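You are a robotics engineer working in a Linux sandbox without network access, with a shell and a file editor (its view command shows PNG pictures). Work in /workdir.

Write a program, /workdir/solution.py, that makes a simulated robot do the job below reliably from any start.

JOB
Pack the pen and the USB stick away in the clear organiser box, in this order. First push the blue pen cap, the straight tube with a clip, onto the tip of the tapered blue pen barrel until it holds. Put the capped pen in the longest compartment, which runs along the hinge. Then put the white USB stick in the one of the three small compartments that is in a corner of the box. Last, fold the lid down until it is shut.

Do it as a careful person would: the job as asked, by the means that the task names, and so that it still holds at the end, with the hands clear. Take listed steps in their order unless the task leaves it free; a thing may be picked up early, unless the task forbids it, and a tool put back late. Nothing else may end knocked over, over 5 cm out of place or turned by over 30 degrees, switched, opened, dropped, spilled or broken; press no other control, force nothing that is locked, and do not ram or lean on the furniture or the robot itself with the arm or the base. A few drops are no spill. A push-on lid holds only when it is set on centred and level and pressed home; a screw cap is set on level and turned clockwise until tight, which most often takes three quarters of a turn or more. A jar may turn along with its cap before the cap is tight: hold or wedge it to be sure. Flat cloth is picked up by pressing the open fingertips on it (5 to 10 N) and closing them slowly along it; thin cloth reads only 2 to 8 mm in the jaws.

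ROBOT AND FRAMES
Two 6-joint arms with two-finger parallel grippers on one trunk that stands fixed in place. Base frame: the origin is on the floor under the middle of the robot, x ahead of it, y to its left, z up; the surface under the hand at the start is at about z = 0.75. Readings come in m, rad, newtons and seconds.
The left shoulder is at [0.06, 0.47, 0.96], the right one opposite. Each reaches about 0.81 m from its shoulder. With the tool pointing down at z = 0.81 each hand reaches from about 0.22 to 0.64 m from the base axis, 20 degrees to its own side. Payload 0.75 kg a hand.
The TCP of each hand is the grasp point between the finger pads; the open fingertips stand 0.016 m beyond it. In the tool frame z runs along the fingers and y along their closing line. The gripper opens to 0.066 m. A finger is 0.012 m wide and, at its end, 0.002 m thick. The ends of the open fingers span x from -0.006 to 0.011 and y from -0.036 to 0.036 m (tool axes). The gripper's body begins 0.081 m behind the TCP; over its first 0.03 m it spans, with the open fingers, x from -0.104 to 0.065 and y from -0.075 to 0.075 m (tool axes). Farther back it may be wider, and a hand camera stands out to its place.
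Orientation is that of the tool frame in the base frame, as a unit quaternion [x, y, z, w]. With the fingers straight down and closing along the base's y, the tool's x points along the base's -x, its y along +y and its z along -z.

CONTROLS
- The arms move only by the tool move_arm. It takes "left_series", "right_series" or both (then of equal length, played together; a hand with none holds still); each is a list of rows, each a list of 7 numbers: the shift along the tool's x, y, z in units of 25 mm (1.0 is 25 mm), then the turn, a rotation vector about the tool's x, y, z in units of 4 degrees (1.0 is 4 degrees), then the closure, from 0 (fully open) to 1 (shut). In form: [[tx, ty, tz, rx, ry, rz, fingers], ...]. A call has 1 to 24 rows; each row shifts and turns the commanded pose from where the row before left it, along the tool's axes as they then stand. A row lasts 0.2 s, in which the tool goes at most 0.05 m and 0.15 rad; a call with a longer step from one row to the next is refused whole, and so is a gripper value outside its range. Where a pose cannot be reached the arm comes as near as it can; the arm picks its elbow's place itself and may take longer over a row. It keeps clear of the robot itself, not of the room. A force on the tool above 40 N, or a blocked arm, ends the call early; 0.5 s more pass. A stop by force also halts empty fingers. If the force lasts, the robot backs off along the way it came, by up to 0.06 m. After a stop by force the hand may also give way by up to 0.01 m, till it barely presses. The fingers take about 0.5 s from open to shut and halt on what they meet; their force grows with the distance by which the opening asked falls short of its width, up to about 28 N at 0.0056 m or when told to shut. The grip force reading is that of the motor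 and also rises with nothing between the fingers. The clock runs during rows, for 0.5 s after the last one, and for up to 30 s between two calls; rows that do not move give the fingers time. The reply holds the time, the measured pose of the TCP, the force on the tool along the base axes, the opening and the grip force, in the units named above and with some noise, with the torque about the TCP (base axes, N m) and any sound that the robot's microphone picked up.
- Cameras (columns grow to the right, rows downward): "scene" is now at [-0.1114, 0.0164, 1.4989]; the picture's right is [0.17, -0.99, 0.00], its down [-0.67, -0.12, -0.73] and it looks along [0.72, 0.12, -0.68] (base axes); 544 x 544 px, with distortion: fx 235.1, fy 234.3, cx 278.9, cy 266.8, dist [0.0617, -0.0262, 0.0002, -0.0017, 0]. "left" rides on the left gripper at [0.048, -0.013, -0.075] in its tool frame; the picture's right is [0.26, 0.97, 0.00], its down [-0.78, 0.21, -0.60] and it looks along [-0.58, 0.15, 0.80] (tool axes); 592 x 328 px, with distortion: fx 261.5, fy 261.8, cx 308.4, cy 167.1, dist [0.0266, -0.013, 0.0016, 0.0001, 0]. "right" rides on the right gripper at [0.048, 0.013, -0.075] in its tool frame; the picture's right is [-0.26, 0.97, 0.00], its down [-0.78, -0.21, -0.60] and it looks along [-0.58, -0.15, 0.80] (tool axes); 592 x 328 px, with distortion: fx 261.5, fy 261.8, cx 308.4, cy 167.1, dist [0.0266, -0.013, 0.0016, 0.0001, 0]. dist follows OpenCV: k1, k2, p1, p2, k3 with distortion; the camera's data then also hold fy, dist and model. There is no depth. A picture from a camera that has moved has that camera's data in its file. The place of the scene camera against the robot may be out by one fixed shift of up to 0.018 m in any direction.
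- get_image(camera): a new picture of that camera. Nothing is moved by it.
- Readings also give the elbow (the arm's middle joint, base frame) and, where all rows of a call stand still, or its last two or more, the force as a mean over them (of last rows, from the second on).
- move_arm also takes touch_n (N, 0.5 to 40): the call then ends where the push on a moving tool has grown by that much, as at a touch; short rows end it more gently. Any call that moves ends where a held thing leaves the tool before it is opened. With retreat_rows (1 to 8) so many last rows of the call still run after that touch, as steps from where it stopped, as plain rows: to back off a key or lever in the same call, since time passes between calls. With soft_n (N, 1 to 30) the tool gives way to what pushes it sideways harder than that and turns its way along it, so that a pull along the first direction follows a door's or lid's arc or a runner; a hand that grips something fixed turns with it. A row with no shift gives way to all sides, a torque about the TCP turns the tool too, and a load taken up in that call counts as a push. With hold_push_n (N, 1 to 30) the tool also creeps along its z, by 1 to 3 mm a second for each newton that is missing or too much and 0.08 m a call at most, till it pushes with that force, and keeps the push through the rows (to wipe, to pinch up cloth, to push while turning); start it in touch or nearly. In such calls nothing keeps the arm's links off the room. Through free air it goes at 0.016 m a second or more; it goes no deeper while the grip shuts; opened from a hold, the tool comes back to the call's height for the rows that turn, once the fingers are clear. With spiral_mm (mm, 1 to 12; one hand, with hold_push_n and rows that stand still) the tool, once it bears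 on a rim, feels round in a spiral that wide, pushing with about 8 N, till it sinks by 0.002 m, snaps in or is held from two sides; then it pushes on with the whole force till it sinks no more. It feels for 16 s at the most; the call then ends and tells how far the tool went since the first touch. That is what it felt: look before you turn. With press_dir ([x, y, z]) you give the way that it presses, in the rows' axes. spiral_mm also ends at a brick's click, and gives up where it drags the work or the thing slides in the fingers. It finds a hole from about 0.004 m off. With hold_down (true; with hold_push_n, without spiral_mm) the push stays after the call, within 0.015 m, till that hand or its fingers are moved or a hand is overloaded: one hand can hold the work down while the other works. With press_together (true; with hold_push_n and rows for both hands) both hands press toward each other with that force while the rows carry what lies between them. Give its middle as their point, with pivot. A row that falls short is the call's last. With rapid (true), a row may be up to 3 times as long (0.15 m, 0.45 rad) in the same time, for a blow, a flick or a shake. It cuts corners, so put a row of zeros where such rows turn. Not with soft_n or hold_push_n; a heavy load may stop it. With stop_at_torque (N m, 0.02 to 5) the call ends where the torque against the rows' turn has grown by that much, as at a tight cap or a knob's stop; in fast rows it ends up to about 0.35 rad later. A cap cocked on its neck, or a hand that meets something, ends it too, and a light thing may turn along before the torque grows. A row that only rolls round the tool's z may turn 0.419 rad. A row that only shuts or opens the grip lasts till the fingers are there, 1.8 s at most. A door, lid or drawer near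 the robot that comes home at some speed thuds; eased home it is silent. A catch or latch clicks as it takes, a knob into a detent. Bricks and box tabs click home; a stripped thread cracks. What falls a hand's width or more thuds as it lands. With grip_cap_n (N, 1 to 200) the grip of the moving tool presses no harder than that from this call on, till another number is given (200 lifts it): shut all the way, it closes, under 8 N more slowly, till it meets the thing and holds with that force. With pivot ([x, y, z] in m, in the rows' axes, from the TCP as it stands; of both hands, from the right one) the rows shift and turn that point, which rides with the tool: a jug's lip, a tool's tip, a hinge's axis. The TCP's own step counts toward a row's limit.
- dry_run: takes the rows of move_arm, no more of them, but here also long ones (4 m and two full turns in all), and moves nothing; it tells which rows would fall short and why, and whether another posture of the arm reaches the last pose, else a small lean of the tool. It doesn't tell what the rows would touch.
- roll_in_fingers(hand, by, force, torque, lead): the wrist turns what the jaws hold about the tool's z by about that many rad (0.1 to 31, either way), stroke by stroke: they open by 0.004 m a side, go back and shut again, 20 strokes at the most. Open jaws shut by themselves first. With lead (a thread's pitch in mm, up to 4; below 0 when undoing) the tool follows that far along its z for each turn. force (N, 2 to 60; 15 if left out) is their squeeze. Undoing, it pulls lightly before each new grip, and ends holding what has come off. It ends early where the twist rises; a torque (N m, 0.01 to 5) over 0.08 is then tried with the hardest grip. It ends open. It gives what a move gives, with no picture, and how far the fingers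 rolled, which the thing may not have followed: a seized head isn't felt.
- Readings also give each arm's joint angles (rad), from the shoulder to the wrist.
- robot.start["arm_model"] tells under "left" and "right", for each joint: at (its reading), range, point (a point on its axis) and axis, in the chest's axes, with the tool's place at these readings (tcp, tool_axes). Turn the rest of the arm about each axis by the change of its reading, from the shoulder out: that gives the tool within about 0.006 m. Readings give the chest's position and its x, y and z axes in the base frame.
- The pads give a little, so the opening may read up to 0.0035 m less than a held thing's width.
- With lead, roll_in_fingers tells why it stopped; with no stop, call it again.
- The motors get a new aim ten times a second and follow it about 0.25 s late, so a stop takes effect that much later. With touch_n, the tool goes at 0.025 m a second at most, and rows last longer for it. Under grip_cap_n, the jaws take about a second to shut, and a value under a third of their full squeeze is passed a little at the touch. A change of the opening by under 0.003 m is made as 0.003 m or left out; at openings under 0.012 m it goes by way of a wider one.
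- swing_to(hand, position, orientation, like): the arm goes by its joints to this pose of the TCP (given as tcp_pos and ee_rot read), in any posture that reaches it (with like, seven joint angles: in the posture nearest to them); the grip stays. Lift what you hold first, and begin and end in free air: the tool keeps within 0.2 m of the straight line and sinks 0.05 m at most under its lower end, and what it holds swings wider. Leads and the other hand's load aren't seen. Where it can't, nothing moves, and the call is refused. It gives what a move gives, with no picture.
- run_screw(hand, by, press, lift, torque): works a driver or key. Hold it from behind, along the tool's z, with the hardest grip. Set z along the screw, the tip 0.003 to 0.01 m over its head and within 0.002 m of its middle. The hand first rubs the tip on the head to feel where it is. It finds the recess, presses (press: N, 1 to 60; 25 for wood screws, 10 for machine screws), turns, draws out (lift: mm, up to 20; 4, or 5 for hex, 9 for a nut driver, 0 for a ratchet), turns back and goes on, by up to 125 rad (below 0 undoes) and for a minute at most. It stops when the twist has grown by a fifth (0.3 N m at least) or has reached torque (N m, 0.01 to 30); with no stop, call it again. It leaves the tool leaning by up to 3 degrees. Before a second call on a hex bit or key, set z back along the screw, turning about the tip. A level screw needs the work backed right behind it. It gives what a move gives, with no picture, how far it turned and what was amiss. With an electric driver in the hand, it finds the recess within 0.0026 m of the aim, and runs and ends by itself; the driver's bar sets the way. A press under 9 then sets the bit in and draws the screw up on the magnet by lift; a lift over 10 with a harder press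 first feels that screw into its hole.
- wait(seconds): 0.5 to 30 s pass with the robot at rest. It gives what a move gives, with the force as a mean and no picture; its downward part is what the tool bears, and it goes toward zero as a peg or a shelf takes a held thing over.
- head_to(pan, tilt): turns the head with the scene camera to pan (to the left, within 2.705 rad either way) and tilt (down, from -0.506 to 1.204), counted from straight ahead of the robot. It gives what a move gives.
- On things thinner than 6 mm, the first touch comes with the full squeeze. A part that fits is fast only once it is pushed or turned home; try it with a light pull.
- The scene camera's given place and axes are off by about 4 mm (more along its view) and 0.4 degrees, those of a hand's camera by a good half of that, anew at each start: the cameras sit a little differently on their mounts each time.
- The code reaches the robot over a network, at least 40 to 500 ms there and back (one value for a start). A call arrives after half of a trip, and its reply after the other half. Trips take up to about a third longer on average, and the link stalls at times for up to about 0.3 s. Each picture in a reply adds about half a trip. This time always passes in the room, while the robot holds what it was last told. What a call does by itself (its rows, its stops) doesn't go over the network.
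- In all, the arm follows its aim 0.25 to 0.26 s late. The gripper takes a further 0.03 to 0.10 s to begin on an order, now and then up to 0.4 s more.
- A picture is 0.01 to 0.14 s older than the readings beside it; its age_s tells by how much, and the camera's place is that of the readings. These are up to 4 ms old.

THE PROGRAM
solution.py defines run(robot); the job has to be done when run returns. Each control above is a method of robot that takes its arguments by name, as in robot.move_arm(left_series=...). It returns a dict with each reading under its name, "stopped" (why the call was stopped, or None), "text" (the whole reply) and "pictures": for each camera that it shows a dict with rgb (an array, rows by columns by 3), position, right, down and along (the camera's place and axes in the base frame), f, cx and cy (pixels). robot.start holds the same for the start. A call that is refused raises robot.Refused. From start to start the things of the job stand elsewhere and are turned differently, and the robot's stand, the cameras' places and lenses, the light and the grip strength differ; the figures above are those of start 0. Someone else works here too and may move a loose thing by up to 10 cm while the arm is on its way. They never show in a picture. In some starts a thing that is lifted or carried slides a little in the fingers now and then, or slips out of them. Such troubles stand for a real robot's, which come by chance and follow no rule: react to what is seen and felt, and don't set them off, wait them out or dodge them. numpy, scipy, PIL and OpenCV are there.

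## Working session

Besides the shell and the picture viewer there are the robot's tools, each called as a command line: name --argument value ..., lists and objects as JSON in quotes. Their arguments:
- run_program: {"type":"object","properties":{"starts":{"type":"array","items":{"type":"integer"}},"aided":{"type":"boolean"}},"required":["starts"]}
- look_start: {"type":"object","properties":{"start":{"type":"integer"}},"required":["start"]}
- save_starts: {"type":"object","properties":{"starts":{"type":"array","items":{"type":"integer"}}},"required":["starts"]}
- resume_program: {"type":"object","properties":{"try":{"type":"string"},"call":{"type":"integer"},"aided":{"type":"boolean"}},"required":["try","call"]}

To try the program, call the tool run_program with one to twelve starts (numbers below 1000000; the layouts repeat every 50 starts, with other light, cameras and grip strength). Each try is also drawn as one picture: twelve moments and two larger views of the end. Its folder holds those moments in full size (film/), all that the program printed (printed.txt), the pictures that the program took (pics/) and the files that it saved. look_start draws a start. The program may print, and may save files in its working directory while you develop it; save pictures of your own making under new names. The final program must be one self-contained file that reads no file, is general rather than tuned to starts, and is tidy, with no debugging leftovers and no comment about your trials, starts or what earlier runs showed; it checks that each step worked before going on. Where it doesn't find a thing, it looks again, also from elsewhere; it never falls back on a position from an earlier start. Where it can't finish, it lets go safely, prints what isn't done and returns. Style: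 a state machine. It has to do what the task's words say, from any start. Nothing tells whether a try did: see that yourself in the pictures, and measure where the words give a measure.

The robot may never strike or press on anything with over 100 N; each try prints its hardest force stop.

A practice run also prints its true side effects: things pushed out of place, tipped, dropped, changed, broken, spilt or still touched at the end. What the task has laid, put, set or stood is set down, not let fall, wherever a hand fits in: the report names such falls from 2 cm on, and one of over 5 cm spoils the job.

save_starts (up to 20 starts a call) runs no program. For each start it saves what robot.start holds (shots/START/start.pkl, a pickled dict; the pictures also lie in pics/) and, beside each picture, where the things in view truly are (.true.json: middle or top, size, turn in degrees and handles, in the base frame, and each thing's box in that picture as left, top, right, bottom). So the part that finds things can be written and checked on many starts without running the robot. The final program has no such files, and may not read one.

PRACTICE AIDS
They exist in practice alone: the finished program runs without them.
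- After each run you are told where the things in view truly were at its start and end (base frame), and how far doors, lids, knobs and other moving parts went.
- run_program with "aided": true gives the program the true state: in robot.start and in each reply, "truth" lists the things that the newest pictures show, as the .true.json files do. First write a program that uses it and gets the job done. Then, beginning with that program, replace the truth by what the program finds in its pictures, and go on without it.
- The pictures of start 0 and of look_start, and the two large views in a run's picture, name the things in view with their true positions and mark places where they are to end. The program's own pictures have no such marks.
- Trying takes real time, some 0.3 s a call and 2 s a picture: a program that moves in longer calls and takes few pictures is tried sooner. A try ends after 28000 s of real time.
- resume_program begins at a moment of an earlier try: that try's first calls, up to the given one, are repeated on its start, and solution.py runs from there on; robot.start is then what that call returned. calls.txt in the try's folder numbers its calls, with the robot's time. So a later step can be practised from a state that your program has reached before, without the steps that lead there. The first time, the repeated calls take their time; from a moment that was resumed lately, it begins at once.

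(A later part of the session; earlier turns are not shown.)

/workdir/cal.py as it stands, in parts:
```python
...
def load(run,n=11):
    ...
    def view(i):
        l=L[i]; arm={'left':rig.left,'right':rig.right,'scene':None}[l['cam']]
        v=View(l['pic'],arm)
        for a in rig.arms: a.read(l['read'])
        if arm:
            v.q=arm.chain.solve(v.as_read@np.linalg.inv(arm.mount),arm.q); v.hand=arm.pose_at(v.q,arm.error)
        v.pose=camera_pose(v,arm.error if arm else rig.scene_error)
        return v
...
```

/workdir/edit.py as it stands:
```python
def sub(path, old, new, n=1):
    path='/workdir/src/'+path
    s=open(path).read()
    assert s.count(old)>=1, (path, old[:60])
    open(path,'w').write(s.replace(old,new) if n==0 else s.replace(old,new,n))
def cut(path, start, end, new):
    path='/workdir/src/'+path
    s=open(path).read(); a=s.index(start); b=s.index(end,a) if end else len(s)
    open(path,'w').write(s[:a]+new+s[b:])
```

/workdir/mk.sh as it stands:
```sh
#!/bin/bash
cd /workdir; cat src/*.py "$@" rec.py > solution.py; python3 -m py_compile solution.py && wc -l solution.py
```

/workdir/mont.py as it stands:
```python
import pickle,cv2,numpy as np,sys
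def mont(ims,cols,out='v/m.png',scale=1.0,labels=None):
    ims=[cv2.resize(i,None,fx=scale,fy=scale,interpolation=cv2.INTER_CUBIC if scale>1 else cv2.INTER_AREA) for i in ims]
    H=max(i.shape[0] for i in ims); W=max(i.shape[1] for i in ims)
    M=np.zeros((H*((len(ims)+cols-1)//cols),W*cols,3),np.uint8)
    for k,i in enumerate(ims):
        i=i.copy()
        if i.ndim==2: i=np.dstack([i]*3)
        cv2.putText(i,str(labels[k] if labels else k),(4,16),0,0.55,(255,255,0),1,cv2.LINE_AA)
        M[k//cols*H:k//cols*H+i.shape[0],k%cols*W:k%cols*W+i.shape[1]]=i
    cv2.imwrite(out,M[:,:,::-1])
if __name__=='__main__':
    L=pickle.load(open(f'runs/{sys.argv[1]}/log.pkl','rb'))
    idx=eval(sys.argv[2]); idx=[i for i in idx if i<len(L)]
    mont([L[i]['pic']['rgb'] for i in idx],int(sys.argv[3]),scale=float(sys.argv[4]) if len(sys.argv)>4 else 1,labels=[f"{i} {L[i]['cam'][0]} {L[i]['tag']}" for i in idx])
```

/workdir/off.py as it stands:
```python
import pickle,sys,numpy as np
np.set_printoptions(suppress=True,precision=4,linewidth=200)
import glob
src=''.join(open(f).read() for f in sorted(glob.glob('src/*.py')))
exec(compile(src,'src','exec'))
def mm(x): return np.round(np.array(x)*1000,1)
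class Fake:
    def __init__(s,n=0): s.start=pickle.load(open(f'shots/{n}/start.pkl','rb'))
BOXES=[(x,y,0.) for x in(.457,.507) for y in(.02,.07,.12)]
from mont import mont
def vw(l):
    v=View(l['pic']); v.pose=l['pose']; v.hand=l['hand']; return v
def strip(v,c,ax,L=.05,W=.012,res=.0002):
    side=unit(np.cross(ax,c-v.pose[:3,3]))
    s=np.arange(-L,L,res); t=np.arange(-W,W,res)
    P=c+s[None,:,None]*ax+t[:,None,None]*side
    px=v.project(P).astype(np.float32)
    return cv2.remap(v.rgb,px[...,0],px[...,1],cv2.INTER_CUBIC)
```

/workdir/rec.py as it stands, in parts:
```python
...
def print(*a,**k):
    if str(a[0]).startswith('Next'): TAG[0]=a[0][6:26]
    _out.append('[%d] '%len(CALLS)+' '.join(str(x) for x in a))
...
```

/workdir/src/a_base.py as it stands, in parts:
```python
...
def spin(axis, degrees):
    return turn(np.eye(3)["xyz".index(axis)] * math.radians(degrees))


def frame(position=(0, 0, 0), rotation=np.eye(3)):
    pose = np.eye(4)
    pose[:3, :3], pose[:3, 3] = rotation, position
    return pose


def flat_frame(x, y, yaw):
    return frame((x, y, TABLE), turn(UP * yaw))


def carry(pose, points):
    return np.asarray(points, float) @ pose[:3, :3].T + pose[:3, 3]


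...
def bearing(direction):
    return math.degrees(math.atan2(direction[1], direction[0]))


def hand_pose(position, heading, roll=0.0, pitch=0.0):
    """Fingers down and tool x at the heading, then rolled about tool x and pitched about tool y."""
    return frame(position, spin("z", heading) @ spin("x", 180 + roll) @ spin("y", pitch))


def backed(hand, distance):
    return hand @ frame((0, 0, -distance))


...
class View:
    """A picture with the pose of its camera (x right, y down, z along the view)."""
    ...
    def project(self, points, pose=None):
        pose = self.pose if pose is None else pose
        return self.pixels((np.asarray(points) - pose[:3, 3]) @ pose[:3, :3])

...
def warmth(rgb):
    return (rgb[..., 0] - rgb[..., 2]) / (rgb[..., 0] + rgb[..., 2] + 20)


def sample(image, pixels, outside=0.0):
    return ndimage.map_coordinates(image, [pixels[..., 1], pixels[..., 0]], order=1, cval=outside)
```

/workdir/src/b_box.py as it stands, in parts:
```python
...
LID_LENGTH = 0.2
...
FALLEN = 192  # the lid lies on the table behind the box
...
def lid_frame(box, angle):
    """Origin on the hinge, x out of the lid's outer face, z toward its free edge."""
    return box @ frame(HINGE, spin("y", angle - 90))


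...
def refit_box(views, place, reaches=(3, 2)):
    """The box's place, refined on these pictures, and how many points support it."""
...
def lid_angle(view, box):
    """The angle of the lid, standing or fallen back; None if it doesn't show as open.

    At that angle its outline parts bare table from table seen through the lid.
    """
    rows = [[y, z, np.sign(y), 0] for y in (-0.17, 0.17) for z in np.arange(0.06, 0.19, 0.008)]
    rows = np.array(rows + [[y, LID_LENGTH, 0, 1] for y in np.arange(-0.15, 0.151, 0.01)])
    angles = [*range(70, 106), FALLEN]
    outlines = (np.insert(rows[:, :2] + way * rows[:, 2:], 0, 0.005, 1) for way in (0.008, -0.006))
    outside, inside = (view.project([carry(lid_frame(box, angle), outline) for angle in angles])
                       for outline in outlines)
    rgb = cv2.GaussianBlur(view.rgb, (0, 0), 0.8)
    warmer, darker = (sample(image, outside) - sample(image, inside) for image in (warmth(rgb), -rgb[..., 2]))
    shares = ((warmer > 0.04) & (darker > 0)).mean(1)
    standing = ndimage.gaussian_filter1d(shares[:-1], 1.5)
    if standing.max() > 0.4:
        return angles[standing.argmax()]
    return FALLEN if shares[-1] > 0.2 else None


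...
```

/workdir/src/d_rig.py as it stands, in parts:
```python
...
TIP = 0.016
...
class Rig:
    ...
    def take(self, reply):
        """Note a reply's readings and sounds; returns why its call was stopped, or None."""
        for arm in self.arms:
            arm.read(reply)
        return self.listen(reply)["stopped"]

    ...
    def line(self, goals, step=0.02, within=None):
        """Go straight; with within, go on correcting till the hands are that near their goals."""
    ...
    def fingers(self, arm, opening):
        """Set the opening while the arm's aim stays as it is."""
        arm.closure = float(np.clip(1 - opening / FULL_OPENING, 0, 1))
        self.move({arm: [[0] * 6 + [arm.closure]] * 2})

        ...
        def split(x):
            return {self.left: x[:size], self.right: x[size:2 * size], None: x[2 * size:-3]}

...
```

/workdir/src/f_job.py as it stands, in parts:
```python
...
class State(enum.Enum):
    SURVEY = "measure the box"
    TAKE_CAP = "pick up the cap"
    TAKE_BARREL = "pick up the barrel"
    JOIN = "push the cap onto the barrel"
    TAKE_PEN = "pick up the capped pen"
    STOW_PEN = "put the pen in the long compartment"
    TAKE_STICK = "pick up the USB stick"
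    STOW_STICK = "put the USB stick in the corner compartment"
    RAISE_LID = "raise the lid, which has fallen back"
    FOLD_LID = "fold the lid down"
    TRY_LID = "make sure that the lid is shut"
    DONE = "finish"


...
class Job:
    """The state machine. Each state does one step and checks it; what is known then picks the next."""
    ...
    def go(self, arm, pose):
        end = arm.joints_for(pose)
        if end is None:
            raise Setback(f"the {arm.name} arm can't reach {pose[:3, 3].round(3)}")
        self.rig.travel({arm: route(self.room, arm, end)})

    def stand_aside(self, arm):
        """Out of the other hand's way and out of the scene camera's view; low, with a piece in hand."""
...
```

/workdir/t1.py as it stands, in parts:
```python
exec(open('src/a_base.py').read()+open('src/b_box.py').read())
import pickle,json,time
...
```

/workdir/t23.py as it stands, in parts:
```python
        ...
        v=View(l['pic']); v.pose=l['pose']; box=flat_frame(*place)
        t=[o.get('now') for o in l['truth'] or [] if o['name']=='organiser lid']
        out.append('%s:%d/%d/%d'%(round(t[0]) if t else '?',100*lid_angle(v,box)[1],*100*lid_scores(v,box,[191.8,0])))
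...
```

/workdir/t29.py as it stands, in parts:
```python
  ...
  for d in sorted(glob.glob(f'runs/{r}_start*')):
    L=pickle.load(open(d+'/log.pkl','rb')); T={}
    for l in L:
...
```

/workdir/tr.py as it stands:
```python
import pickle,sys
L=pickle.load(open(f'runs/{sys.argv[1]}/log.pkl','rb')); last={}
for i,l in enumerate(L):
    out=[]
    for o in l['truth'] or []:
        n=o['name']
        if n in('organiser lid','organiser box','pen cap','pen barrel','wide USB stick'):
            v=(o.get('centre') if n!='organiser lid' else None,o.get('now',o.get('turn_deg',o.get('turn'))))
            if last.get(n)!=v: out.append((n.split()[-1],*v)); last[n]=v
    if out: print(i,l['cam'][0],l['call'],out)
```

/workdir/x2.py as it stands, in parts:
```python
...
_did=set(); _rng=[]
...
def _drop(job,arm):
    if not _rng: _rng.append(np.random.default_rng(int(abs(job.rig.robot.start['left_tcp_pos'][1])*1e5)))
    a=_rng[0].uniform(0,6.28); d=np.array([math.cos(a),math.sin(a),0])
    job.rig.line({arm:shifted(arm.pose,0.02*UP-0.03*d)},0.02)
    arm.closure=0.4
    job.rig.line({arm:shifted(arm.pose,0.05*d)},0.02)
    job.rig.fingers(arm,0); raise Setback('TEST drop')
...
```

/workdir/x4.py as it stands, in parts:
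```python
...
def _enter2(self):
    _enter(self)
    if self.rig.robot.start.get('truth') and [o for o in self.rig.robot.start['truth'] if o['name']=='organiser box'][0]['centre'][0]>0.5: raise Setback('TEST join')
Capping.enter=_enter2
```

View /workdir/v/m.png

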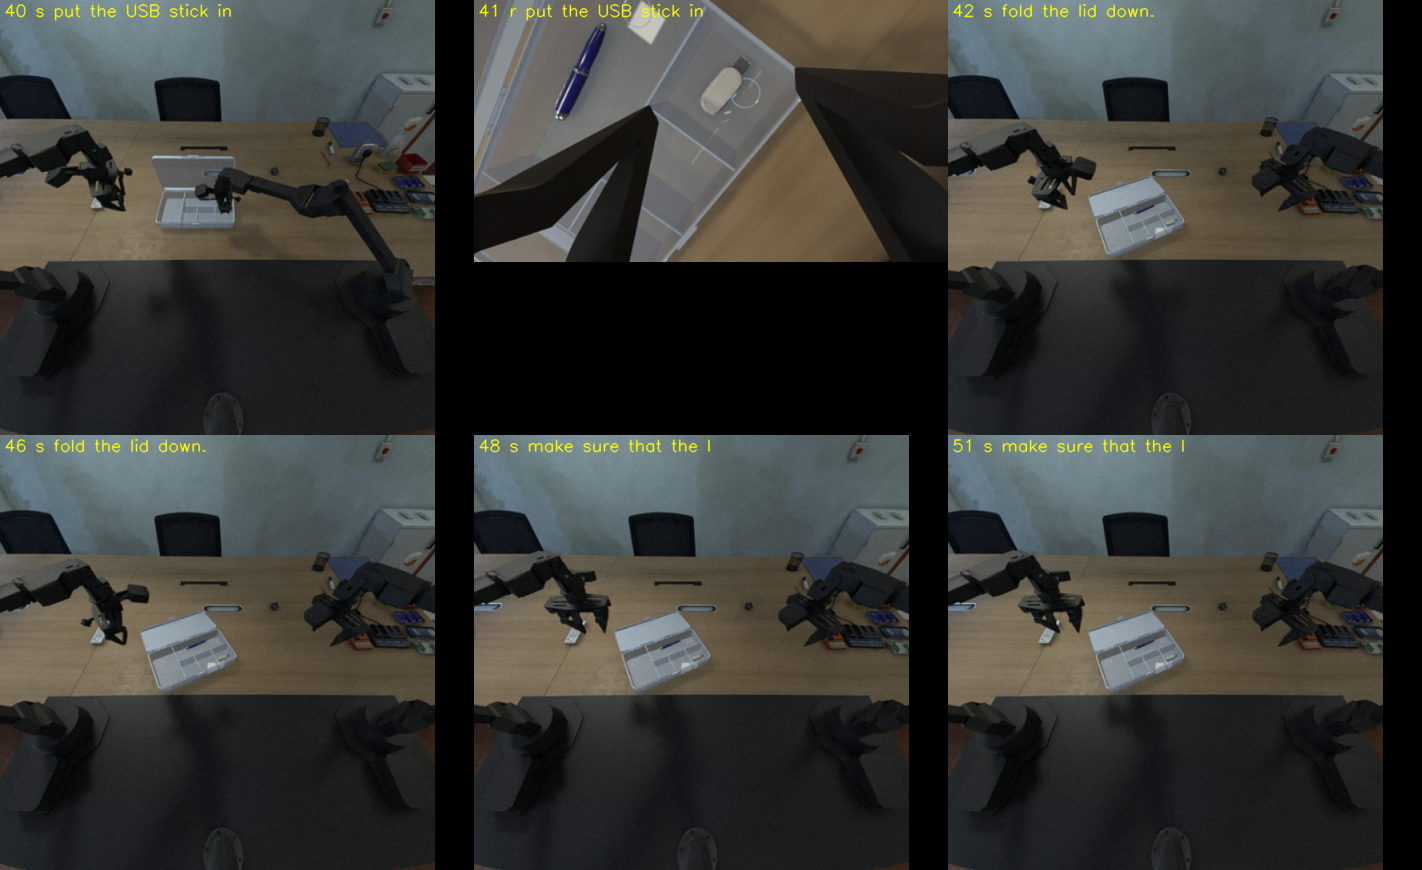

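```bash
cd /workdir; cat > t31.py <<'E'
from off import *
import collections
def scores(view,box):
    rows = [[y, z, np.sign(y), 0] for y in (-0.17, 0.17) for z in np.arange(0.06, 0.19, 0.008)]
    rows = np.array(rows + [[y, LID_LENGTH, 0, 1] for y in np.arange(-0.15, 0.151, 0.01)])
    angles = [*range(70, 106), FALLEN]
    outlines = (np.insert(rows[:, :2] + way * rows[:, 2:], 0, 0.005, 1) for way in (0.008, -0.006))
    outside, inside = (view.project([carry(lid_frame(box, angle), outline) for angle in angles]) for outline in outlines)
    rgb = cv2.GaussianBlur(view.rgb, (0, 0), 0.8)
    warmer, darker = (sample(image, outside) - sample(image, inside) for image in (warmth(rgb), -rgb[..., 2]))
    shares = ((warmer > 0.04) & (darker > 0)).mean(1)
    standing = ndimage.gaussian_filter1d(shares[:-1], 1.5)
    return angles[standing.argmax()],standing.max(),shares[-1]
R=collections.defaultdict(list)
for d in sorted(glob.glob('runs/02[2-8]_start*')):
    try: L=pickle.load(open(d+'/log.pkl','rb'))
    except: continue
    for i,l in enumerate(L):
        if l['cam']!='scene' or 'pose' not in l or not l['truth']: continue
        if not l['tag'].startswith(('fold','make sure','raise')): continue
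        T={o['name']:o for o in l['truth']}
        if 'organiser lid' not in T or 'organiser box' not in T: continue
        if l['tag'].startswith(('fold','raise')) and np.hypot(*np.subtract(l['read']['left_tcp_pos'][:2],(.27,.3)))+np.hypot(*np.subtract(l['read']['right_tcp_pos'][:2],(.27,-.3)))>.05: continue
        v=View(l['pic']); v.pose=l['pose']; b=T['organiser box']
        place=np.array([*b['centre'][:2],math.radians(b['yaw']+90)]); place=refit_box([v],place,(5,3,2))[0] if T['organiser lid']['now']>10 else place
        now=T['organiser lid']['now']; k='shut' if now<10 else 'up' if now<120 else 'fallen'
        R[k].append((d[5:],i,now,*scores(v,flat_frame(*place))))
for k,r in R.items():
    a=np.array([x[2:] for x in r]); print(k,len(r),'min',a.min(0),'max',a.max(0))
for x in R['fallen']: print(x[:4],np.round(x[4:],2))
E
python3 t31.py
```

```text
fallen 26 min [191.7     70.       0.0995   0.4308] max [191.9    105.       0.5067   0.9385]
up 45 min [81.7    83.      0.6244  0.    ] max [87.5    91.      0.9686  0.1077]
shut 41 min [-0. 70.  0.  0.] max [ -0.     105.       0.3034   0.0462]
('022_start16', 33, 191.9, 70) [0.1  0.62]
('022_start16', 34, 191.9, 70) [0.1  0.63]
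('022_start16', 50, 191.9, 70) [0.17 0.63]
('024_start19', 64, 191.9, 105) [0.18 0.43]
('024_start19', 65, 191.9, 105) [0.2  0.45]
('024_start20', 45, 191.7, 70) [0.22 0.62]
('024_start20', 51, 191.7, 70) [0.23 0.6 ]
('024_start21', 45, 191.9, 70) [0.27 0.6 ]
('024_start21', 46, 191.9, 70) [0.26 0.52]
('028_start10', 42, 191.9, 70) [0.49 0.94]
('028_start10', 46, 191.9, 70) [0.48 0.94]
('028_start10', 48, 191.9, 70) [0.5  0.94]
('028_start10', 49, 191.9, 70) [0.49 0.94]
('028_start10', 51, 191.9, 70) [0.51 0.94]
('028_start10', 52, 191.9, 70) [0.5  0.94]
('028_start10', 54, 191.9, 70) [0.48 0.94]
('028_start10', 55, 191.9, 70) [0.48 0.94]
('028_start10', 57, 191.9, 70) [0.49 0.92]
('028_start10', 58, 191.9, 70) [0.49 0.91]
('028_start10', 60, 191.9, 70) [0.49 0.94]
('028_start10', 61, 191.9, 70) [0.5  0.94]
('028_start10', 63, 191.9, 70) [0.48 0.92]
('028_start10', 64, 191.9, 70) [0.5  0.91]
('028_start10', 66, 191.9, 70) [0.49 0.92]
('028_start10', 67, 191.9, 70) [0.48 0.91]
('028_start10', 69, 191.9, 70) [0.51 0.94]
```

```bash
cd /workdir; python3 - <<'E'
from edit import *
sub('b_box.py',"""    if standing.max() > 0.4:
        return angles[standing.argmax()]
    return FALLEN if shares[-1] > 0.2 else None
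""","""    if shares[-1] > max(0.2, standing.max()):
        return FALLEN
    return angles[standing.argmax()] if standing.max() > 0.4 else None
""")
E
cat > x5.py <<'E'

# ---- practice only: tip the lid over backward with the shut fingertips before the fold ----
_fold=Job.fold_lid; _did=[]
def _fold2(self):
    if not _did:
        _did.append(1); rig=self.rig; arm=self.left
        for a in self.arms: self.stand_aside(a)
        def at(angle,x): return hand_pose(carry(lid_frame(self.room.box,angle),(x,0.08,LID_LENGTH-0.02)),bearing(self.room.box[:3,0])+180,0,0)
        for pitch in (35,-35):
            P=[backed(at(a,x)@frame(rotation=spin('y',pitch)),TIP) for a,x in((86,-0.05),(104,0.008))]
            if P[0][0,2]>0: break
        rig.fingers(arm,0.004); self.go(arm,P[0]); rig.line({arm:P[1]},0.008); rig.line({arm:P[0]},0.01); rig.take(rig.robot.wait(seconds=3))
    _fold(self)
Job.fold_lid=_fold2
E
./mk.sh x5.py
```

```text
1662 solution.py
```

run_program --starts '[10,3]' --aided true

```text
start 10: the program ran to its end; ended at 300 s after 174 calls; force stops 0; side effects: none; picture: runs/029_start10/film.png
truly, at the start (base frame, m): pen barrel middle [0.29, 0.05, 0.756], turned -90.0 degrees; organiser's long back compartment top [0.504, 0.068, 0.752], turned -90.0 degrees; wide USB stick middle [0.396, -0.145, 0.755], turned -52.0 degrees; organiser's right small compartment top [0.411, -0.006, 0.752], turned -90.0 degrees; organiser lid middle [0.564, 0.12, 0.904], turned to 86.0 degrees (shut 0.0, open 191.0); organiser latch middle [0.543, 0.12, 1.01], turned to 26.0 degrees (shut 0.0, open 80.0); pen cap middle [0.259, 0.2, 0.758], turned -90.0 degrees; organiser box middle [0.457, 0.12, 0.777], turned -90.0 degrees
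truly, at the end (base frame, m): pen barrel middle [0.535, 0.118, 0.759], turned 0.0 degrees; organiser's long back compartment top [0.504, 0.059, 0.752], turned -90.0 degrees; wide USB stick middle [0.415, -0.017, 0.757], turned -92.0 degrees; organiser's right small compartment top [0.41, -0.015, 0.752], turned -90.0 degrees; organiser lid middle [0.46, 0.111, 0.813], turned to -0.0 degrees (shut 0.0, open 191.0); organiser latch middle [0.353, 0.112, 0.8], turned to 26.1 degrees (shut 0.0, open 80.0); organiser box middle [0.457, 0.111, 0.777], turned -90.0 degrees
truly, parts that move: organiser lid turns from 0 (shut) to 191 (open) degrees: 86 at the start, -0 to 191.9 on the way, -0 at the end; organiser latch turns from 0 (shut) to 80 (open) degrees: 26 at the start, 26 to 26.1 on the way, 26.1 at the end
[129] Setback: the lid has fallen back.
[174] Done: the capped pen and the USB stick are in their compartments and the lid is shut.

start 3: the program ran to its end; ended at 349 s after 204 calls; force stops 0; side effects: none; picture: runs/029_start3/film.png
truly, at the start (base frame, m): pen barrel middle [0.29, 0.0, 0.756], turned -90.0 degrees; organiser's long back compartment top [0.504, 0.018, 0.752], turned -90.0 degrees; wide USB stick middle [0.347, -0.149, 0.755], turned 31.0 degrees; organiser's right small compartment top [0.411, -0.056, 0.752], turned -90.0 degrees; organiser lid middle [0.564, 0.07, 0.904], turned to 86.0 degrees (shut 0.0, open 191.0); organiser latch middle [0.543, 0.07, 1.01], turned to 26.0 degrees (shut 0.0, open 80.0); pen cap middle [0.259, 0.15, 0.758], turned -90.0 degrees; organiser box middle [0.457, 0.07, 0.777], turned -90.0 degrees
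truly, at the end (base frame, m): pen barrel middle [0.534, -0.048, 0.759], turned 180.0 degrees; organiser's long back compartment top [0.5, 0.008, 0.752], turned -90.0 degrees; wide USB stick middle [0.412, -0.071, 0.757], turned 90.0 degrees; organiser's right small compartment top [0.406, -0.066, 0.752], turned -90.0 degrees; organiser lid middle [0.456, 0.06, 0.813], turned to -0.0 degrees (shut 0.0, open 191.0); organiser latch middle [0.349, 0.061, 0.8], turned to 26.1 degrees (shut 0.0, open 80.0); organiser box middle [0.454, 0.06, 0.777], turned -90.0 degrees
truly, parts that move: organiser lid turns from 0 (shut) to 191 (open) degrees: 86 at the start, -0 to 191.9 on the way, -0 at the end; organiser latch turns from 0 (shut) to 80 (open) degrees: 26 at the start, 26 to 26.1 on the way, 26.1 at the end
[114] Setback: the fingers missed the USB stick.
[153] Setback: the lid has fallen back.
[184] Setback: the box is no longer where it was.
[204] Done: the capped pen and the USB stick are in their compartments and the lid is shut.
```

```bash
cd /workdir; python3 tr.py 029_start3 | grep stick | cut -c1-200; python3 - <<'E'
import pickle,numpy as np
s,C=pickle.load(open('runs/029_start3/calls.pkl','rb'))
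for i in range(98,118):
    n,k,r=C[i]; T={o['name']:o for o in r.get('truth') or []}
    print(i+1,n,r.get('t'),r.get('right_tcp_pos'),r.get('right_opening'),r.get('right_ft_force'),T.get('wide USB stick',{}).get('centre'),T.get('wide USB stick',{}).get('yaw'))
L=pickle.load(open('runs/029_start3/log.pkl','rb'))
print([(i,l['cam'][0],l['call']) for i,l in enumerate(L) if 95<l['call']<135])
E
```

```text
0 s 5 [('barrel', [0.29, 0.0, 0.756], None), ('stick', [0.347, -0.149, 0.755], None), ('lid', None, 86.0), ('cap', [0.259, 0.15, 0.758], None), ('box', [0.457, 0.07, 0.777], None)]
26 r 103 [('stick', [0.342, -0.146, 0.756], None)]
27 s 118 [('stick', [0.292, -0.11, 0.755], None)]
30 s 133 [('stick', [0.292, -0.11, 0.783], None)]
31 s 135 [('stick', [0.411, -0.062, 0.833], None)]
32 r 144 [('stick', [0.415, -0.062, 0.757], None)]
36 s 167 [('barrel', [0.533, -0.047, 0.759], None), ('stick', [0.411, -0.07, 0.757], None), ('lid', None, 83.3), ('box', [0.453, 0.061, 0.777], None)]
99 get_image None None None None [0.347, -0.149, 0.755] 31.0
100 move_arm 156.8 [0.3299, -0.1596, 0.8645] 0.0659 [2.5, 3.4, 7.1] [0.347, -0.149, 0.755] 31.0
101 get_image None None None None [0.347, -0.149, 0.755] 31.0
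102 move_arm 160.4 [0.3513, -0.1443, 0.8287] 0.0659 [-11.7, -11.9, 0.5] [0.346, -0.149, 0.755] 31.0
103 get_image None None None None [0.342, -0.146, 0.756] 31.0
104 move_arm 162.2 [0.3518, -0.1437, 0.8286] 0.0381 [-10.8, -11.0, 1.1] [0.292, -0.11, 0.755] 43.0
105 move_arm 163.3 [0.3466, -0.1482, 0.79] 0.0381 [3.9, 3.1, 6.8] [0.292, -0.11, 0.755] 43.0
106 move_arm 164.5 [0.3464, -0.1488, 0.7715] 0.0381 [3.6, 2.8, 4.7] [0.292, -0.11, 0.755] 43.0
107 move_arm 165.3 [0.3457, -0.1484, 0.7711] 0.0381 [3.7, 3.6, -2.0] [0.292, -0.11, 0.755] 43.0
108 move_arm 166.1 [0.3457, -0.1482, 0.7711] 0.0381 [7.3, 7.1, -0.5] [0.292, -0.11, 0.755] 43.0
109 move_arm 166.9 [0.3456, -0.1483, 0.771] 0.0381 [7.2, 6.9, 0.1] [0.292, -0.11, 0.755] 43.0
110 move_arm 168.1 [0.3449, -0.1492, 0.7653] 0.0381 [-0.5, -0.9, 7.8] [0.292, -0.11, 0.755] 43.0
111 move_arm 169.0 [0.3449, -0.1491, 0.7653] 0.0381 [3.7, 1.2, 6.3] [0.292, -0.11, 0.755] 43.0
112 move_arm 169.8 [0.3452, -0.148, 0.7654] 0.0381 [-0.5, -2.4, 0.0] [0.292, -0.11, 0.755] 43.0
113 move_arm 171.0 [0.3456, -0.1475, 0.7656] 0.0 [-6.9, -8.5, -0.8] [0.292, -0.11, 0.755] 43.0
114 move_arm 172.3 [0.3458, -0.1474, 0.7661] 0.0381 [-6.1, -7.7, -1.0] [0.292, -0.11, 0.755] 43.0
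115 wait 173.8 [0.3461, -0.1471, 0.7664] 0.0381 [-5.4, -6.1, -0.1] [0.292, -0.11, 0.755] 43.0
116 move_arm 175.0 [0.3481, -0.1473, 0.7948] 0.0381 [-1.2, -0.5, -8.6] [0.292, -0.11, 0.755] 43.0
117 move_arm 178.2 [0.2707, -0.2972, 1.0466] 0.0381 [9.4, 9.2, 3.8] [0.292, -0.11, 0.755] 43.0
118 get_image None None None None [0.292, -0.11, 0.755] 43.0
[(23, 'r', 97), (24, 's', 99), (25, 'r', 101), (26, 'r', 103), (27, 's', 118), (28, 'r', 121), (29, 'r', 124), (30, 's', 133)]
```

```bash
cd /workdir; cat src/*.py > solution.py; python3 -m py_compile solution.py; wc -l solution.py; grep -n "DBG\|open(\|pickle\|truth\|start [0-9]" solution.py; grep -n "print(" solution.py; grep -n "#" solution.py | cut -c1-150; cp solution.py v/final_030.py
```

```text
1601 solution.py
1191:            print(f"Next: {self.state.value}.")
1196:                print(f"Setback: {setback}.")
1202:        print("Done: the capped pen and the USB stick are in their compartments and the lid is shut.")
1265:        print("Not done: " + "; ".join(state.value for state in goals if state not in self.done) + ".")
26:# ---------------------------------------------------------------- geometry
132:# ---------------------------------------------------------------- pictures
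176:# ---------------------------------------------------------------- the box
177:# Its frame: origin on the table under its middle, x toward the hinge, y along the hinge.
186:UPRIGHT = 90  # the lid's angles are in degrees from shut
187:FALLEN = 192  # the lid lies on the table behind the box
332:    # The upright lid topples at a touch, so its face, side rims and latch edge are padded.
362:# ---------------------------------------------------------------- the loose pieces
363:# A piece's frame: origin in its middle, x toward its head (the cap's mouth, the barrel's tip,
364:# the stick's plug, the pen's barrel), z up as it lies.
542:    PAIRS = list(itertools.product(range(2), repeat=2))  # who holds the piece, and who sees it
543:    # Likely size of the unknowns: each piece's shift and tilt in the fingers, the offset, each outline's swell.
572:# ---------------------------------------------------------------- the robot
577:# How far the aim must lead each joint against weight and friction, in rad, and in rad per metre of the weight's lever.
581:STIFFNESS = np.array([200, 300, 300, 100, 100, 50])  # N m per rad
582:# Likely size of an arm's errors: joint offsets, shift of its base, shift and turn of its camera.
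873:# ---------------------------------------------------------------- choosing poses and routes
875:PLAY = 0.014  # how much wider than a piece the fingers are opened to take it
876:LET_GO = 0.005  # and to let go of it in a compartment
877:STRADDLE = 0.056  # the opening that takes the lid's edge loosely between the fingers
878:RAISED = 80  # the angle to which a fallen lid is led
1027:# ---------------------------------------------------------------- capping the pen
1038:    ABREAST = (0.024, 0.026)  # depth and distance aside at which both cameras see both pieces
1125:# ---------------------------------------------------------------- the job
1142:# Heading, roll and pitch of the left hand for its pictures of the box; the right hand mirrors them.
1144:# Where a hand's camera looks for what the scene camera can't see: behind the stand, and in and beside the box.
1157:        self.sighting = None  # the box's place as the scene camera alone last showed it
1195:            except (Setback, ValueError) as setback:  # a fit raises ValueError on a picture that shows too little
1204:    # ------------------------------------------------------------ moving about
1267:    # ------------------------------------------------------------ looking
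1371:    # ------------------------------------------------------------ taking and putting down
1493:    # ------------------------------------------------------------ capping the pen
1529:    # ------------------------------------------------------------ the lid
1571:            return  # it seems to be down already; the next state feels whether it is
```

run_program --starts '[30,31,32,33,34,35,36,37,38,39]'

```text
start 30: the program ran to its end; ended at 269 s after 139 calls; force stops 0; side effects: none; picture: runs/030_start30/film.png
truly, at the start (base frame, m): pen barrel middle [0.29, 0.0, 0.756], turned -90.0 degrees; organiser's long back compartment top [0.504, 0.018, 0.752], turned -90.0 degrees; wide USB stick middle [0.236, -0.232, 0.755], turned 54.0 degrees; organiser's right small compartment top [0.411, -0.056, 0.752], turned -90.0 degrees; organiser lid middle [0.564, 0.07, 0.904], turned to 86.0 degrees (shut 0.0, open 191.0); organiser latch middle [0.543, 0.07, 1.01], turned to 26.0 degrees (shut 0.0, open 80.0); pen cap middle [0.259, 0.15, 0.758], turned -90.0 degrees; organiser box middle [0.457, 0.07, 0.777], turned -90.0 degrees
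truly, at the end (base frame, m): pen barrel middle [0.535, 0.077, 0.759], turned -171.0 degrees; organiser's long back compartment top [0.505, 0.017, 0.752], turned -90.0 degrees; wide USB stick middle [0.409, -0.054, 0.757], turned 90.0 degrees; organiser's right small compartment top [0.411, -0.057, 0.752], turned -90.0 degrees; organiser lid middle [0.461, 0.069, 0.813], turned to -0.0 degrees (shut 0.0, open 191.0); organiser box middle [0.458, 0.069, 0.777], turned -90.0 degrees
truly, parts that move: organiser lid turns from 0 (shut) to 191 (open) degrees: 86 at the start, -0 to 86 on the way, -0 at the end; organiser latch turns from 0 (shut) to 80 (open) degrees: 26 at the start, 26 to 26 on the way, 26 at the end
Next: measure the box.
Next: pick up the cap.
Next: pick up the barrel.
Next: push the cap onto the barrel.
Next: put the pen in the long compartment.
Next: pick up the USB stick.
Next: put the USB stick in the corner compartment.
Next: fold the lid down.
Next: make sure that the lid is shut.
Done: the capped pen and the USB stick are in their compartments and the lid is shut.

start 31: the program ran to its end; ended at 265 s after 144 calls; force stops 0; side effects: none; picture: runs/030_start31/film.png
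truly, at the start (base frame, m): pen barrel middle [0.29, 0.0, 0.756], turned -90.0 degrees; organiser's long back compartment top [0.504, 0.018, 0.752], turned -90.0 degrees; wide USB stick middle [0.355, -0.302, 0.755], turned -156.0 degrees; organiser's right small compartment top [0.411, -0.056, 0.752], turned -90.0 degrees; organiser lid middle [0.564, 0.07, 0.904], turned to 86.0 degrees (shut 0.0, open 191.0); organiser latch middle [0.543, 0.07, 1.01], turned to 26.0 degrees (shut 0.0, open 80.0); pen cap middle [0.259, 0.15, 0.758], turned -90.0 degrees; organiser box middle [0.457, 0.07, 0.777], turned -90.0 degrees
truly, at the end (base frame, m): pen barrel middle [0.529, 0.075, 0.759], turned 8.0 degrees; organiser's long back compartment top [0.505, 0.017, 0.752], turned -90.0 degrees; wide USB stick middle [0.414, -0.059, 0.757], turned -84.0 degrees; organiser's right small compartment top [0.411, -0.057, 0.752], turned -90.0 degrees; organiser lid middle [0.46, 0.069, 0.813], turned to -0.0 degrees (shut 0.0, open 191.0); organiser box middle [0.458, 0.069, 0.777], turned -90.0 degrees
truly, parts that move: organiser lid turns from 0 (shut) to 191 (open) degrees: 86 at the start, -0 to 86 on the way, -0 at the end; organiser latch turns from 0 (shut) to 80 (open) degrees: 26 at the start, 26 to 26 on the way, 26 at the end
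Next: measure the box.
Next: pick up the cap.
Next: pick up the barrel.
Next: push the cap onto the barrel.
Next: put the pen in the long compartment.
Next: pick up the USB stick.
Next: put the USB stick in the corner compartment.
Next: fold the lid down.
Next: make sure that the lid is shut.
Done: the capped pen and the USB stick are in their compartments and the lid is shut.

start 32: the program ran to its end; ended at 226 s after 139 calls; force stops 0; side effects: none; picture: runs/030_start32/film.png
truly, at the start (base frame, m): pen barrel middle [0.29, -0.05, 0.756], turned -90.0 degrees; organiser's long back compartment top [0.504, -0.032, 0.752], turned -90.0 degrees; wide USB stick middle [0.387, -0.26, 0.755], turned -60.0 degrees; organiser's right small compartment top [0.411, -0.106, 0.752], turned -90.0 degrees; organiser lid middle [0.564, 0.02, 0.904], turned to 86.0 degrees (shut 0.0, open 191.0); organiser latch middle [0.543, 0.02, 1.01], turned to 26.0 degrees (shut 0.0, open 80.0); pen cap middle [0.259, 0.1, 0.758], turned -90.0 degrees; organiser box middle [0.457, 0.02, 0.777], turned -90.0 degrees
truly, at the end (base frame, m): pen barrel middle [0.525, -0.094, 0.759], turned 180.0 degrees; organiser's long back compartment top [0.506, -0.034, 0.752], turned -90.0 degrees; wide USB stick middle [0.416, -0.114, 0.757], turned -91.0 degrees; organiser's right small compartment top [0.412, -0.108, 0.752], turned -90.0 degrees; organiser lid middle [0.461, 0.018, 0.813], turned to -0.0 degrees (shut 0.0, open 191.0); organiser box middle [0.459, 0.018, 0.777], turned -90.0 degrees
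truly, parts that move: organiser lid turns from 0 (shut) to 191 (open) degrees: 86 at the start, -0 to 86 on the way, -0 at the end; organiser latch turns from 0 (shut) to 80 (open) degrees: 26 at the start, 26 to 26 on the way, 26 at the end
Next: measure the box.
Next: pick up the cap.
Next: pick up the barrel.
Next: push the cap onto the barrel.
Next: put the pen in the long compartment.
Next: pick up the USB stick.
Next: put the USB stick in the corner compartment.
Next: fold the lid down.
Next: make sure that the lid is shut.
Done: the capped pen and the USB stick are in their compartments and the lid is shut.

start 33: the program ran to its end; ended at 239 s after 138 calls; force stops 0; side effects: none; picture: runs/030_start33/film.png
truly, at the start (base frame, m): pen barrel middle [0.29, -0.05, 0.756], turned -90.0 degrees; organiser's long back compartment top [0.504, -0.032, 0.752], turned -90.0 degrees; wide USB stick middle [0.26, -0.246, 0.755], turned 164.0 degrees; organiser's right small compartment top [0.411, -0.106, 0.752], turned -90.0 degrees; organiser lid middle [0.564, 0.02, 0.904], turned to 86.0 degrees (shut 0.0, open 191.0); organiser latch middle [0.543, 0.02, 1.01], turned to 26.0 degrees (shut 0.0, open 80.0); pen cap middle [0.259, 0.1, 0.758], turned -90.0 degrees; organiser box middle [0.457, 0.02, 0.777], turned -90.0 degrees
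truly, at the end (base frame, m): pen barrel middle [0.531, -0.091, 0.759], turned -179.0 degrees; organiser's long back compartment top [0.505, -0.033, 0.752], turned -90.0 degrees; wide USB stick middle [0.414, -0.105, 0.757], turned 91.0 degrees; organiser's right small compartment top [0.411, -0.108, 0.752], turned -90.0 degrees; organiser lid middle [0.46, 0.019, 0.813], turned to -0.0 degrees (shut 0.0, open 191.0); organiser latch middle [0.354, 0.019, 0.8], turned to 26.0 degrees (shut 0.0, open 80.0); organiser box middle [0.458, 0.019, 0.777], turned -90.0 degrees
truly, parts that move: organiser lid turns from 0 (shut) to 191 (open) degrees: 86 at the start, -0 to 86 on the way, -0 at the end; organiser latch turns from 0 (shut) to 80 (open) degrees: 26 at the start, 26 to 26 on the way, 26 at the end
Next: measure the box.
Next: pick up the cap.
Next: pick up the barrel.
Next: push the cap onto the barrel.
Next: put the pen in the long compartment.
Next: pick up the USB stick.
Next: put the USB stick in the corner compartment.
Next: fold the lid down.
Next: make sure that the lid is shut.
Done: the capped pen and the USB stick are in their compartments and the lid is shut.

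start 34: the program ran to its end; ended at 264 s after 141 calls; force stops 0; side effects: none; picture: runs/030_start34/film.png
truly, at the start (base frame, m): pen barrel middle [0.29, -0.05, 0.756], turned -90.0 degrees; organiser's long back compartment top [0.504, -0.032, 0.752], turned -90.0 degrees; wide USB stick middle [0.281, -0.348, 0.755], turned 172.0 degrees; organiser's right small compartment top [0.411, -0.106, 0.752], turned -90.0 degrees; organiser lid middle [0.564, 0.02, 0.904], turned to 86.0 degrees (shut 0.0, open 191.0); organiser latch middle [0.543, 0.02, 1.01], turned to 26.0 degrees (shut 0.0, open 80.0); pen cap middle [0.259, 0.1, 0.758], turned -90.0 degrees; organiser box middle [0.457, 0.02, 0.777], turned -90.0 degrees
truly, at the end (base frame, m): pen barrel middle [0.537, -0.094, 0.759], turned -179.0 degrees; organiser's long back compartment top [0.506, -0.034, 0.752], turned -90.0 degrees; wide USB stick middle [0.418, -0.114, 0.757], turned 91.0 degrees; organiser's right small compartment top [0.412, -0.108, 0.752], turned -90.0 degrees; organiser lid middle [0.461, 0.018, 0.813], turned to -0.0 degrees (shut 0.0, open 191.0); organiser box middle [0.459, 0.018, 0.777], turned -90.0 degrees
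truly, parts that move: organiser lid turns from 0 (shut) to 191 (open) degrees: 86 at the start, -0 to 86 on the way, -0 at the end; organiser latch turns from 0 (shut) to 80 (open) degrees: 26 at the start, 26 to 26 on the way, 26 at the end
Next: measure the box.
Next: pick up the cap.
Next: pick up the barrel.
Next: push the cap onto the barrel.
Next: put the pen in the long compartment.
Next: pick up the USB stick.
Next: put the USB stick in the corner compartment.
Next: fold the lid down.
Next: make sure that the lid is shut.
Done: the capped pen and the USB stick are in their compartments and the lid is shut.

start 35: the program ran to its end; ended at 236 s after 141 calls; force stops 0; side effects: none; picture: runs/030_start35/film.png
truly, at the start (base frame, m): pen barrel middle [0.29, 0.0, 0.756], turned -90.0 degrees; organiser's long back compartment top [0.504, 0.018, 0.752], turned -90.0 degrees; wide USB stick middle [0.373, -0.141, 0.755], turned -31.0 degrees; organiser's right small compartment top [0.411, -0.056, 0.752], turned -90.0 degrees; organiser lid middle [0.564, 0.07, 0.904], turned to 86.0 degrees (shut 0.0, open 191.0); organiser latch middle [0.543, 0.07, 1.01], turned to 26.0 degrees (shut 0.0, open 80.0); pen cap middle [0.259, 0.15, 0.758], turned -90.0 degrees; organiser box middle [0.457, 0.07, 0.777], turned -90.0 degrees
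truly, at the end (base frame, m): pen barrel middle [0.544, 0.074, 0.759], turned -180.0 degrees; organiser's long back compartment top [0.506, 0.016, 0.752], turned -90.0 degrees; wide USB stick middle [0.415, -0.057, 0.757], turned -86.0 degrees; organiser's right small compartment top [0.413, -0.059, 0.752], turned -90.0 degrees; organiser lid middle [0.462, 0.068, 0.813], turned to -0.0 degrees (shut 0.0, open 191.0); organiser latch middle [0.355, 0.068, 0.8], turned to 26.0 degrees (shut 0.0, open 80.0); organiser box middle [0.459, 0.068, 0.777], turned -90.0 degrees
truly, parts that move: organiser lid turns from 0 (shut) to 191 (open) degrees: 86 at the start, -0 to 86 on the way, -0 at the end; organiser latch turns from 0 (shut) to 80 (open) degrees: 26 at the start, 26 to 26 on the way, 26 at the end
Next: measure the box.
Next: pick up the cap.
Next: pick up the barrel.
Next: push the cap onto the barrel.
Next: put the pen in the long compartment.
Next: pick up the USB stick.
Next: put the USB stick in the corner compartment.
Next: fold the lid down.
Next: make sure that the lid is shut.
Done: the capped pen and the USB stick are in their compartments and the lid is shut.

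start 36: the program ran to its end; ended at 228 s after 138 calls; force stops 0; side effects: none; picture: runs/030_start36/film.png
truly, at the start (base frame, m): pen barrel middle [0.29, 0.05, 0.756], turned -90.0 degrees; organiser's long back compartment top [0.504, 0.068, 0.752], turned -90.0 degrees; wide USB stick middle [0.468, -0.114, 0.755], turned 124.0 degrees; organiser's right small compartment top [0.411, -0.006, 0.752], turned -90.0 degrees; organiser lid middle [0.564, 0.12, 0.904], turned to 86.0 degrees (shut 0.0, open 191.0); organiser latch middle [0.543, 0.12, 1.01], turned to 26.0 degrees (shut 0.0, open 80.0); pen cap middle [0.259, 0.2, 0.758], turned -90.0 degrees; organiser box middle [0.457, 0.12, 0.777], turned -90.0 degrees
truly, at the end (base frame, m): pen barrel middle [0.532, 0.124, 0.759], turned 3.0 degrees; organiser's long back compartment top [0.506, 0.066, 0.752], turned -90.0 degrees; wide USB stick middle [0.414, -0.014, 0.757], turned 96.0 degrees; organiser's right small compartment top [0.413, -0.008, 0.752], turned -90.0 degrees; organiser lid middle [0.462, 0.118, 0.813], turned to -0.0 degrees (shut 0.0, open 191.0); organiser box middle [0.459, 0.118, 0.777], turned -90.0 degrees; pen cap middle [0.534, 0.081, 0.76], turned 3.0 degrees
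truly, parts that move: organiser lid turns from 0 (shut) to 191 (open) degrees: 86 at the start, -0 to 86 on the way, -0 at the end; organiser latch turns from 0 (shut) to 80 (open) degrees: 26 at the start, 26 to 26 on the way, 26 at the end
Next: measure the box.
Next: pick up the cap.
Next: pick up the barrel.
Next: push the cap onto the barrel.
Next: put the pen in the long compartment.
Next: pick up the USB stick.
Next: put the USB stick in the corner compartment.
Next: fold the lid down.
Next: make sure that the lid is shut.
Done: the capped pen and the USB stick are in their compartments and the lid is shut.

start 37: the program ran to its end; ended at 305 s after 143 calls; force stops 0; side effects: none; picture: runs/030_start37/film.png
truly, at the start (base frame, m): pen barrel middle [0.34, -0.05, 0.756], turned -90.0 degrees; organiser's long back compartment top [0.554, -0.032, 0.752], turned -90.0 degrees; wide USB stick middle [0.336, -0.182, 0.755], turned 126.0 degrees; organiser's right small compartment top [0.461, -0.106, 0.752], turned -90.0 degrees; organiser lid middle [0.614, 0.02, 0.904], turned to 86.0 degrees (shut 0.0, open 191.0); organiser latch middle [0.593, 0.02, 1.01], turned to 26.0 degrees (shut 0.0, open 80.0); pen cap middle [0.309, 0.1, 0.758], turned -90.0 degrees; organiser box middle [0.507, 0.02, 0.777], turned -90.0 degrees
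truly, at the end (base frame, m): pen barrel middle [0.586, -0.092, 0.759], turned 172.0 degrees; organiser's long back compartment top [0.555, -0.033, 0.752], turned -90.0 degrees; wide USB stick middle [0.467, -0.111, 0.757], turned 91.0 degrees; organiser's right small compartment top [0.461, -0.108, 0.752], turned -90.0 degrees; organiser lid middle [0.511, 0.019, 0.813], turned to -0.0 degrees (shut 0.0, open 191.0)
truly, parts that move: organiser lid turns from 0 (shut) to 191 (open) degrees: 86 at the start, -0 to 86.2 on the way, -0 at the end; organiser latch turns from 0 (shut) to 80 (open) degrees: 26 at the start, 26 to 26 on the way, 26 at the end
Next: measure the box.
Next: pick up the cap.
Next: pick up the barrel.
Next: push the cap onto the barrel.
Next: put the pen in the long compartment.
Next: pick up the USB stick.
Next: put the USB stick in the corner compartment.
Next: fold the lid down.
Next: make sure that the lid is shut.
Done: the capped pen and the USB stick are in their compartments and the lid is shut.

start 38: the program ran to its end; ended at 280 s after 149 calls; force stops 0; side effects: none; picture: runs/030_start38/film.png
truly, at the start (base frame, m): pen barrel middle [0.29, -0.05, 0.756], turned -90.0 degrees; organiser's long back compartment top [0.504, -0.032, 0.752], turned -90.0 degrees; wide USB stick middle [0.402, -0.314, 0.755], turned -179.0 degrees; organiser's right small compartment top [0.411, -0.106, 0.752], turned -90.0 degrees; organiser lid middle [0.564, 0.02, 0.904], turned to 86.0 degrees (shut 0.0, open 191.0); organiser latch middle [0.543, 0.02, 1.01], turned to 26.0 degrees (shut 0.0, open 80.0); pen cap middle [0.259, 0.1, 0.758], turned -90.0 degrees; organiser box middle [0.457, 0.02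, 0.777], turned -90.0 degrees
truly, at the end (base frame, m): pen barrel middle [0.542, -0.089, 0.759], turned 180.0 degrees; organiser's long back compartment top [0.505, -0.032, 0.752], turned -90.0 degrees; wide USB stick middle [0.414, -0.109, 0.757], turned -91.0 degrees; organiser's right small compartment top [0.411, -0.106, 0.752], turned -90.0 degrees; organiser lid middle [0.46, 0.02, 0.813], turned to -0.0 degrees (shut 0.0, open 191.0); organiser latch middle [0.353, 0.02, 0.8], turned to 26.0 degrees (shut 0.0, open 80.0); organiser box middle [0.458, 0.02, 0.777], turned -90.0 degrees
truly, parts that move: organiser lid turns from 0 (shut) to 191 (open) degrees: 86 at the start, -0 to 86 on the way, -0 at the end; organiser latch turns from 0 (shut) to 80 (open) degrees: 26 at the start, 26 to 26 on the way, 26 at the end
Next: measure the box.
Next: pick up the cap.
Next: pick up the barrel.
Next: push the cap onto the barrel.
Next: put the pen in the long compartment.
Next: pick up the USB stick.
Setback: the USB stick is no longer where it was.
Next: pick up the USB stick.
Next: put the USB stick in the corner compartment.
Next: fold the lid down.
Next: make sure that the lid is shut.
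Done: the capped pen and the USB stick are in their compartments and the lid is shut.

start 39: the program ran to its end; ended at 254 s after 138 calls; force stops 0; side effects: none; picture: runs/030_start39/film.png
truly, at the start (base frame, m): pen barrel middle [0.34, 0.05, 0.756], turned -90.0 degrees; organiser's long back compartment top [0.554, 0.068, 0.752], turned -90.0 degrees; wide USB stick middle [0.514, -0.117, 0.755], turned -168.0 degrees; organiser's right small compartment top [0.461, -0.006, 0.752], turned -90.0 degrees; organiser lid middle [0.614, 0.12, 0.904], turned to 86.0 degrees (shut 0.0, open 191.0); organiser latch middle [0.593, 0.12, 1.01], turned to 26.0 degrees (shut 0.0, open 80.0); pen cap middle [0.309, 0.2, 0.758], turned -90.0 degrees; organiser box middle [0.507, 0.12, 0.777], turned -90.0 degrees
truly, at the end (base frame, m): pen barrel middle [0.589, 0.124, 0.759], turned -179.0 degrees; organiser's long back compartment top [0.557, 0.066, 0.752], turned -90.0 degrees; wide USB stick middle [0.464, -0.013, 0.757], turned 93.0 degrees; organiser's right small compartment top [0.463, -0.008, 0.752], turned -90.0 degrees; organiser lid middle [0.512, 0.118, 0.813], turned to -0.0 degrees (shut 0.0, open 191.0); organiser box middle [0.509, 0.118, 0.777], turned -90.0 degrees
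truly, parts that move: organiser lid turns from 0 (shut) to 191 (open) degrees: 86 at the start, -0 to 86 on the way, -0 at the end; organiser latch turns from 0 (shut) to 80 (open) degrees: 26 at the start, 26 to 26 on the way, 26 at the end
Next: measure the box.
Next: pick up the cap.
Next: pick up the barrel.
Next: push the cap onto the barrel.
Next: put the pen in the long compartment.
Next: pick up the USB stick.
Next: put the USB stick in the corner compartment.
Next: fold the lid down.
Next: make sure that the lid is shut.
Done: the capped pen and the USB stick are in their compartments and the lid is shut.
```

```bash
cd /workdir; ls runs/030_start30/pics | grep png | tail -12; cat > t32.py <<'E'
import sys,glob,cv2,os
from mont import mont
ims=[];lab=[]
for d in sorted(glob.glob(f'runs/{sys.argv[1]}_start*')):
    P=sorted(glob.glob(d+'/pics/*.png')); H=[p for p in P if 'scene' not in p]; S=[p for p in P if 'scene' in p]
    # the check pictures: last hand picture (stick), and the last one before the scene picture that starts the stick's search (pen)
    k=[i for i,p in enumerate(P) if 'scene' in p]
    pen=[P[i+1] for i in k[:-1] if i-1 in k and 'scene' not in P[i+1]][0]
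    a,b=(cv2.imread(p)[:,:,::-1] for p in(pen,H[-1])); s=cv2.imread(S[-1])[:,:,::-1]
    s=cv2.resize(s[190:354,160:400],None,fx=2,fy=2,interpolation=cv2.INTER_CUBIC)
    import numpy as np
    ims.append(np.hstack([a[:,100:500],b[:,100:500],s])); lab.append(d.split('_')[-1])
mont(ims,2,scale=.62,labels=lab)
E
python3 t32.py 030
```

```text
100_scene.png
102_scene.png
113_left.png
115_scene.png
118_right.png
122_right.png
132_scene.png
134_scene.png
145_right.png
147_scene.png
150_scene.png
158_scene.png
```

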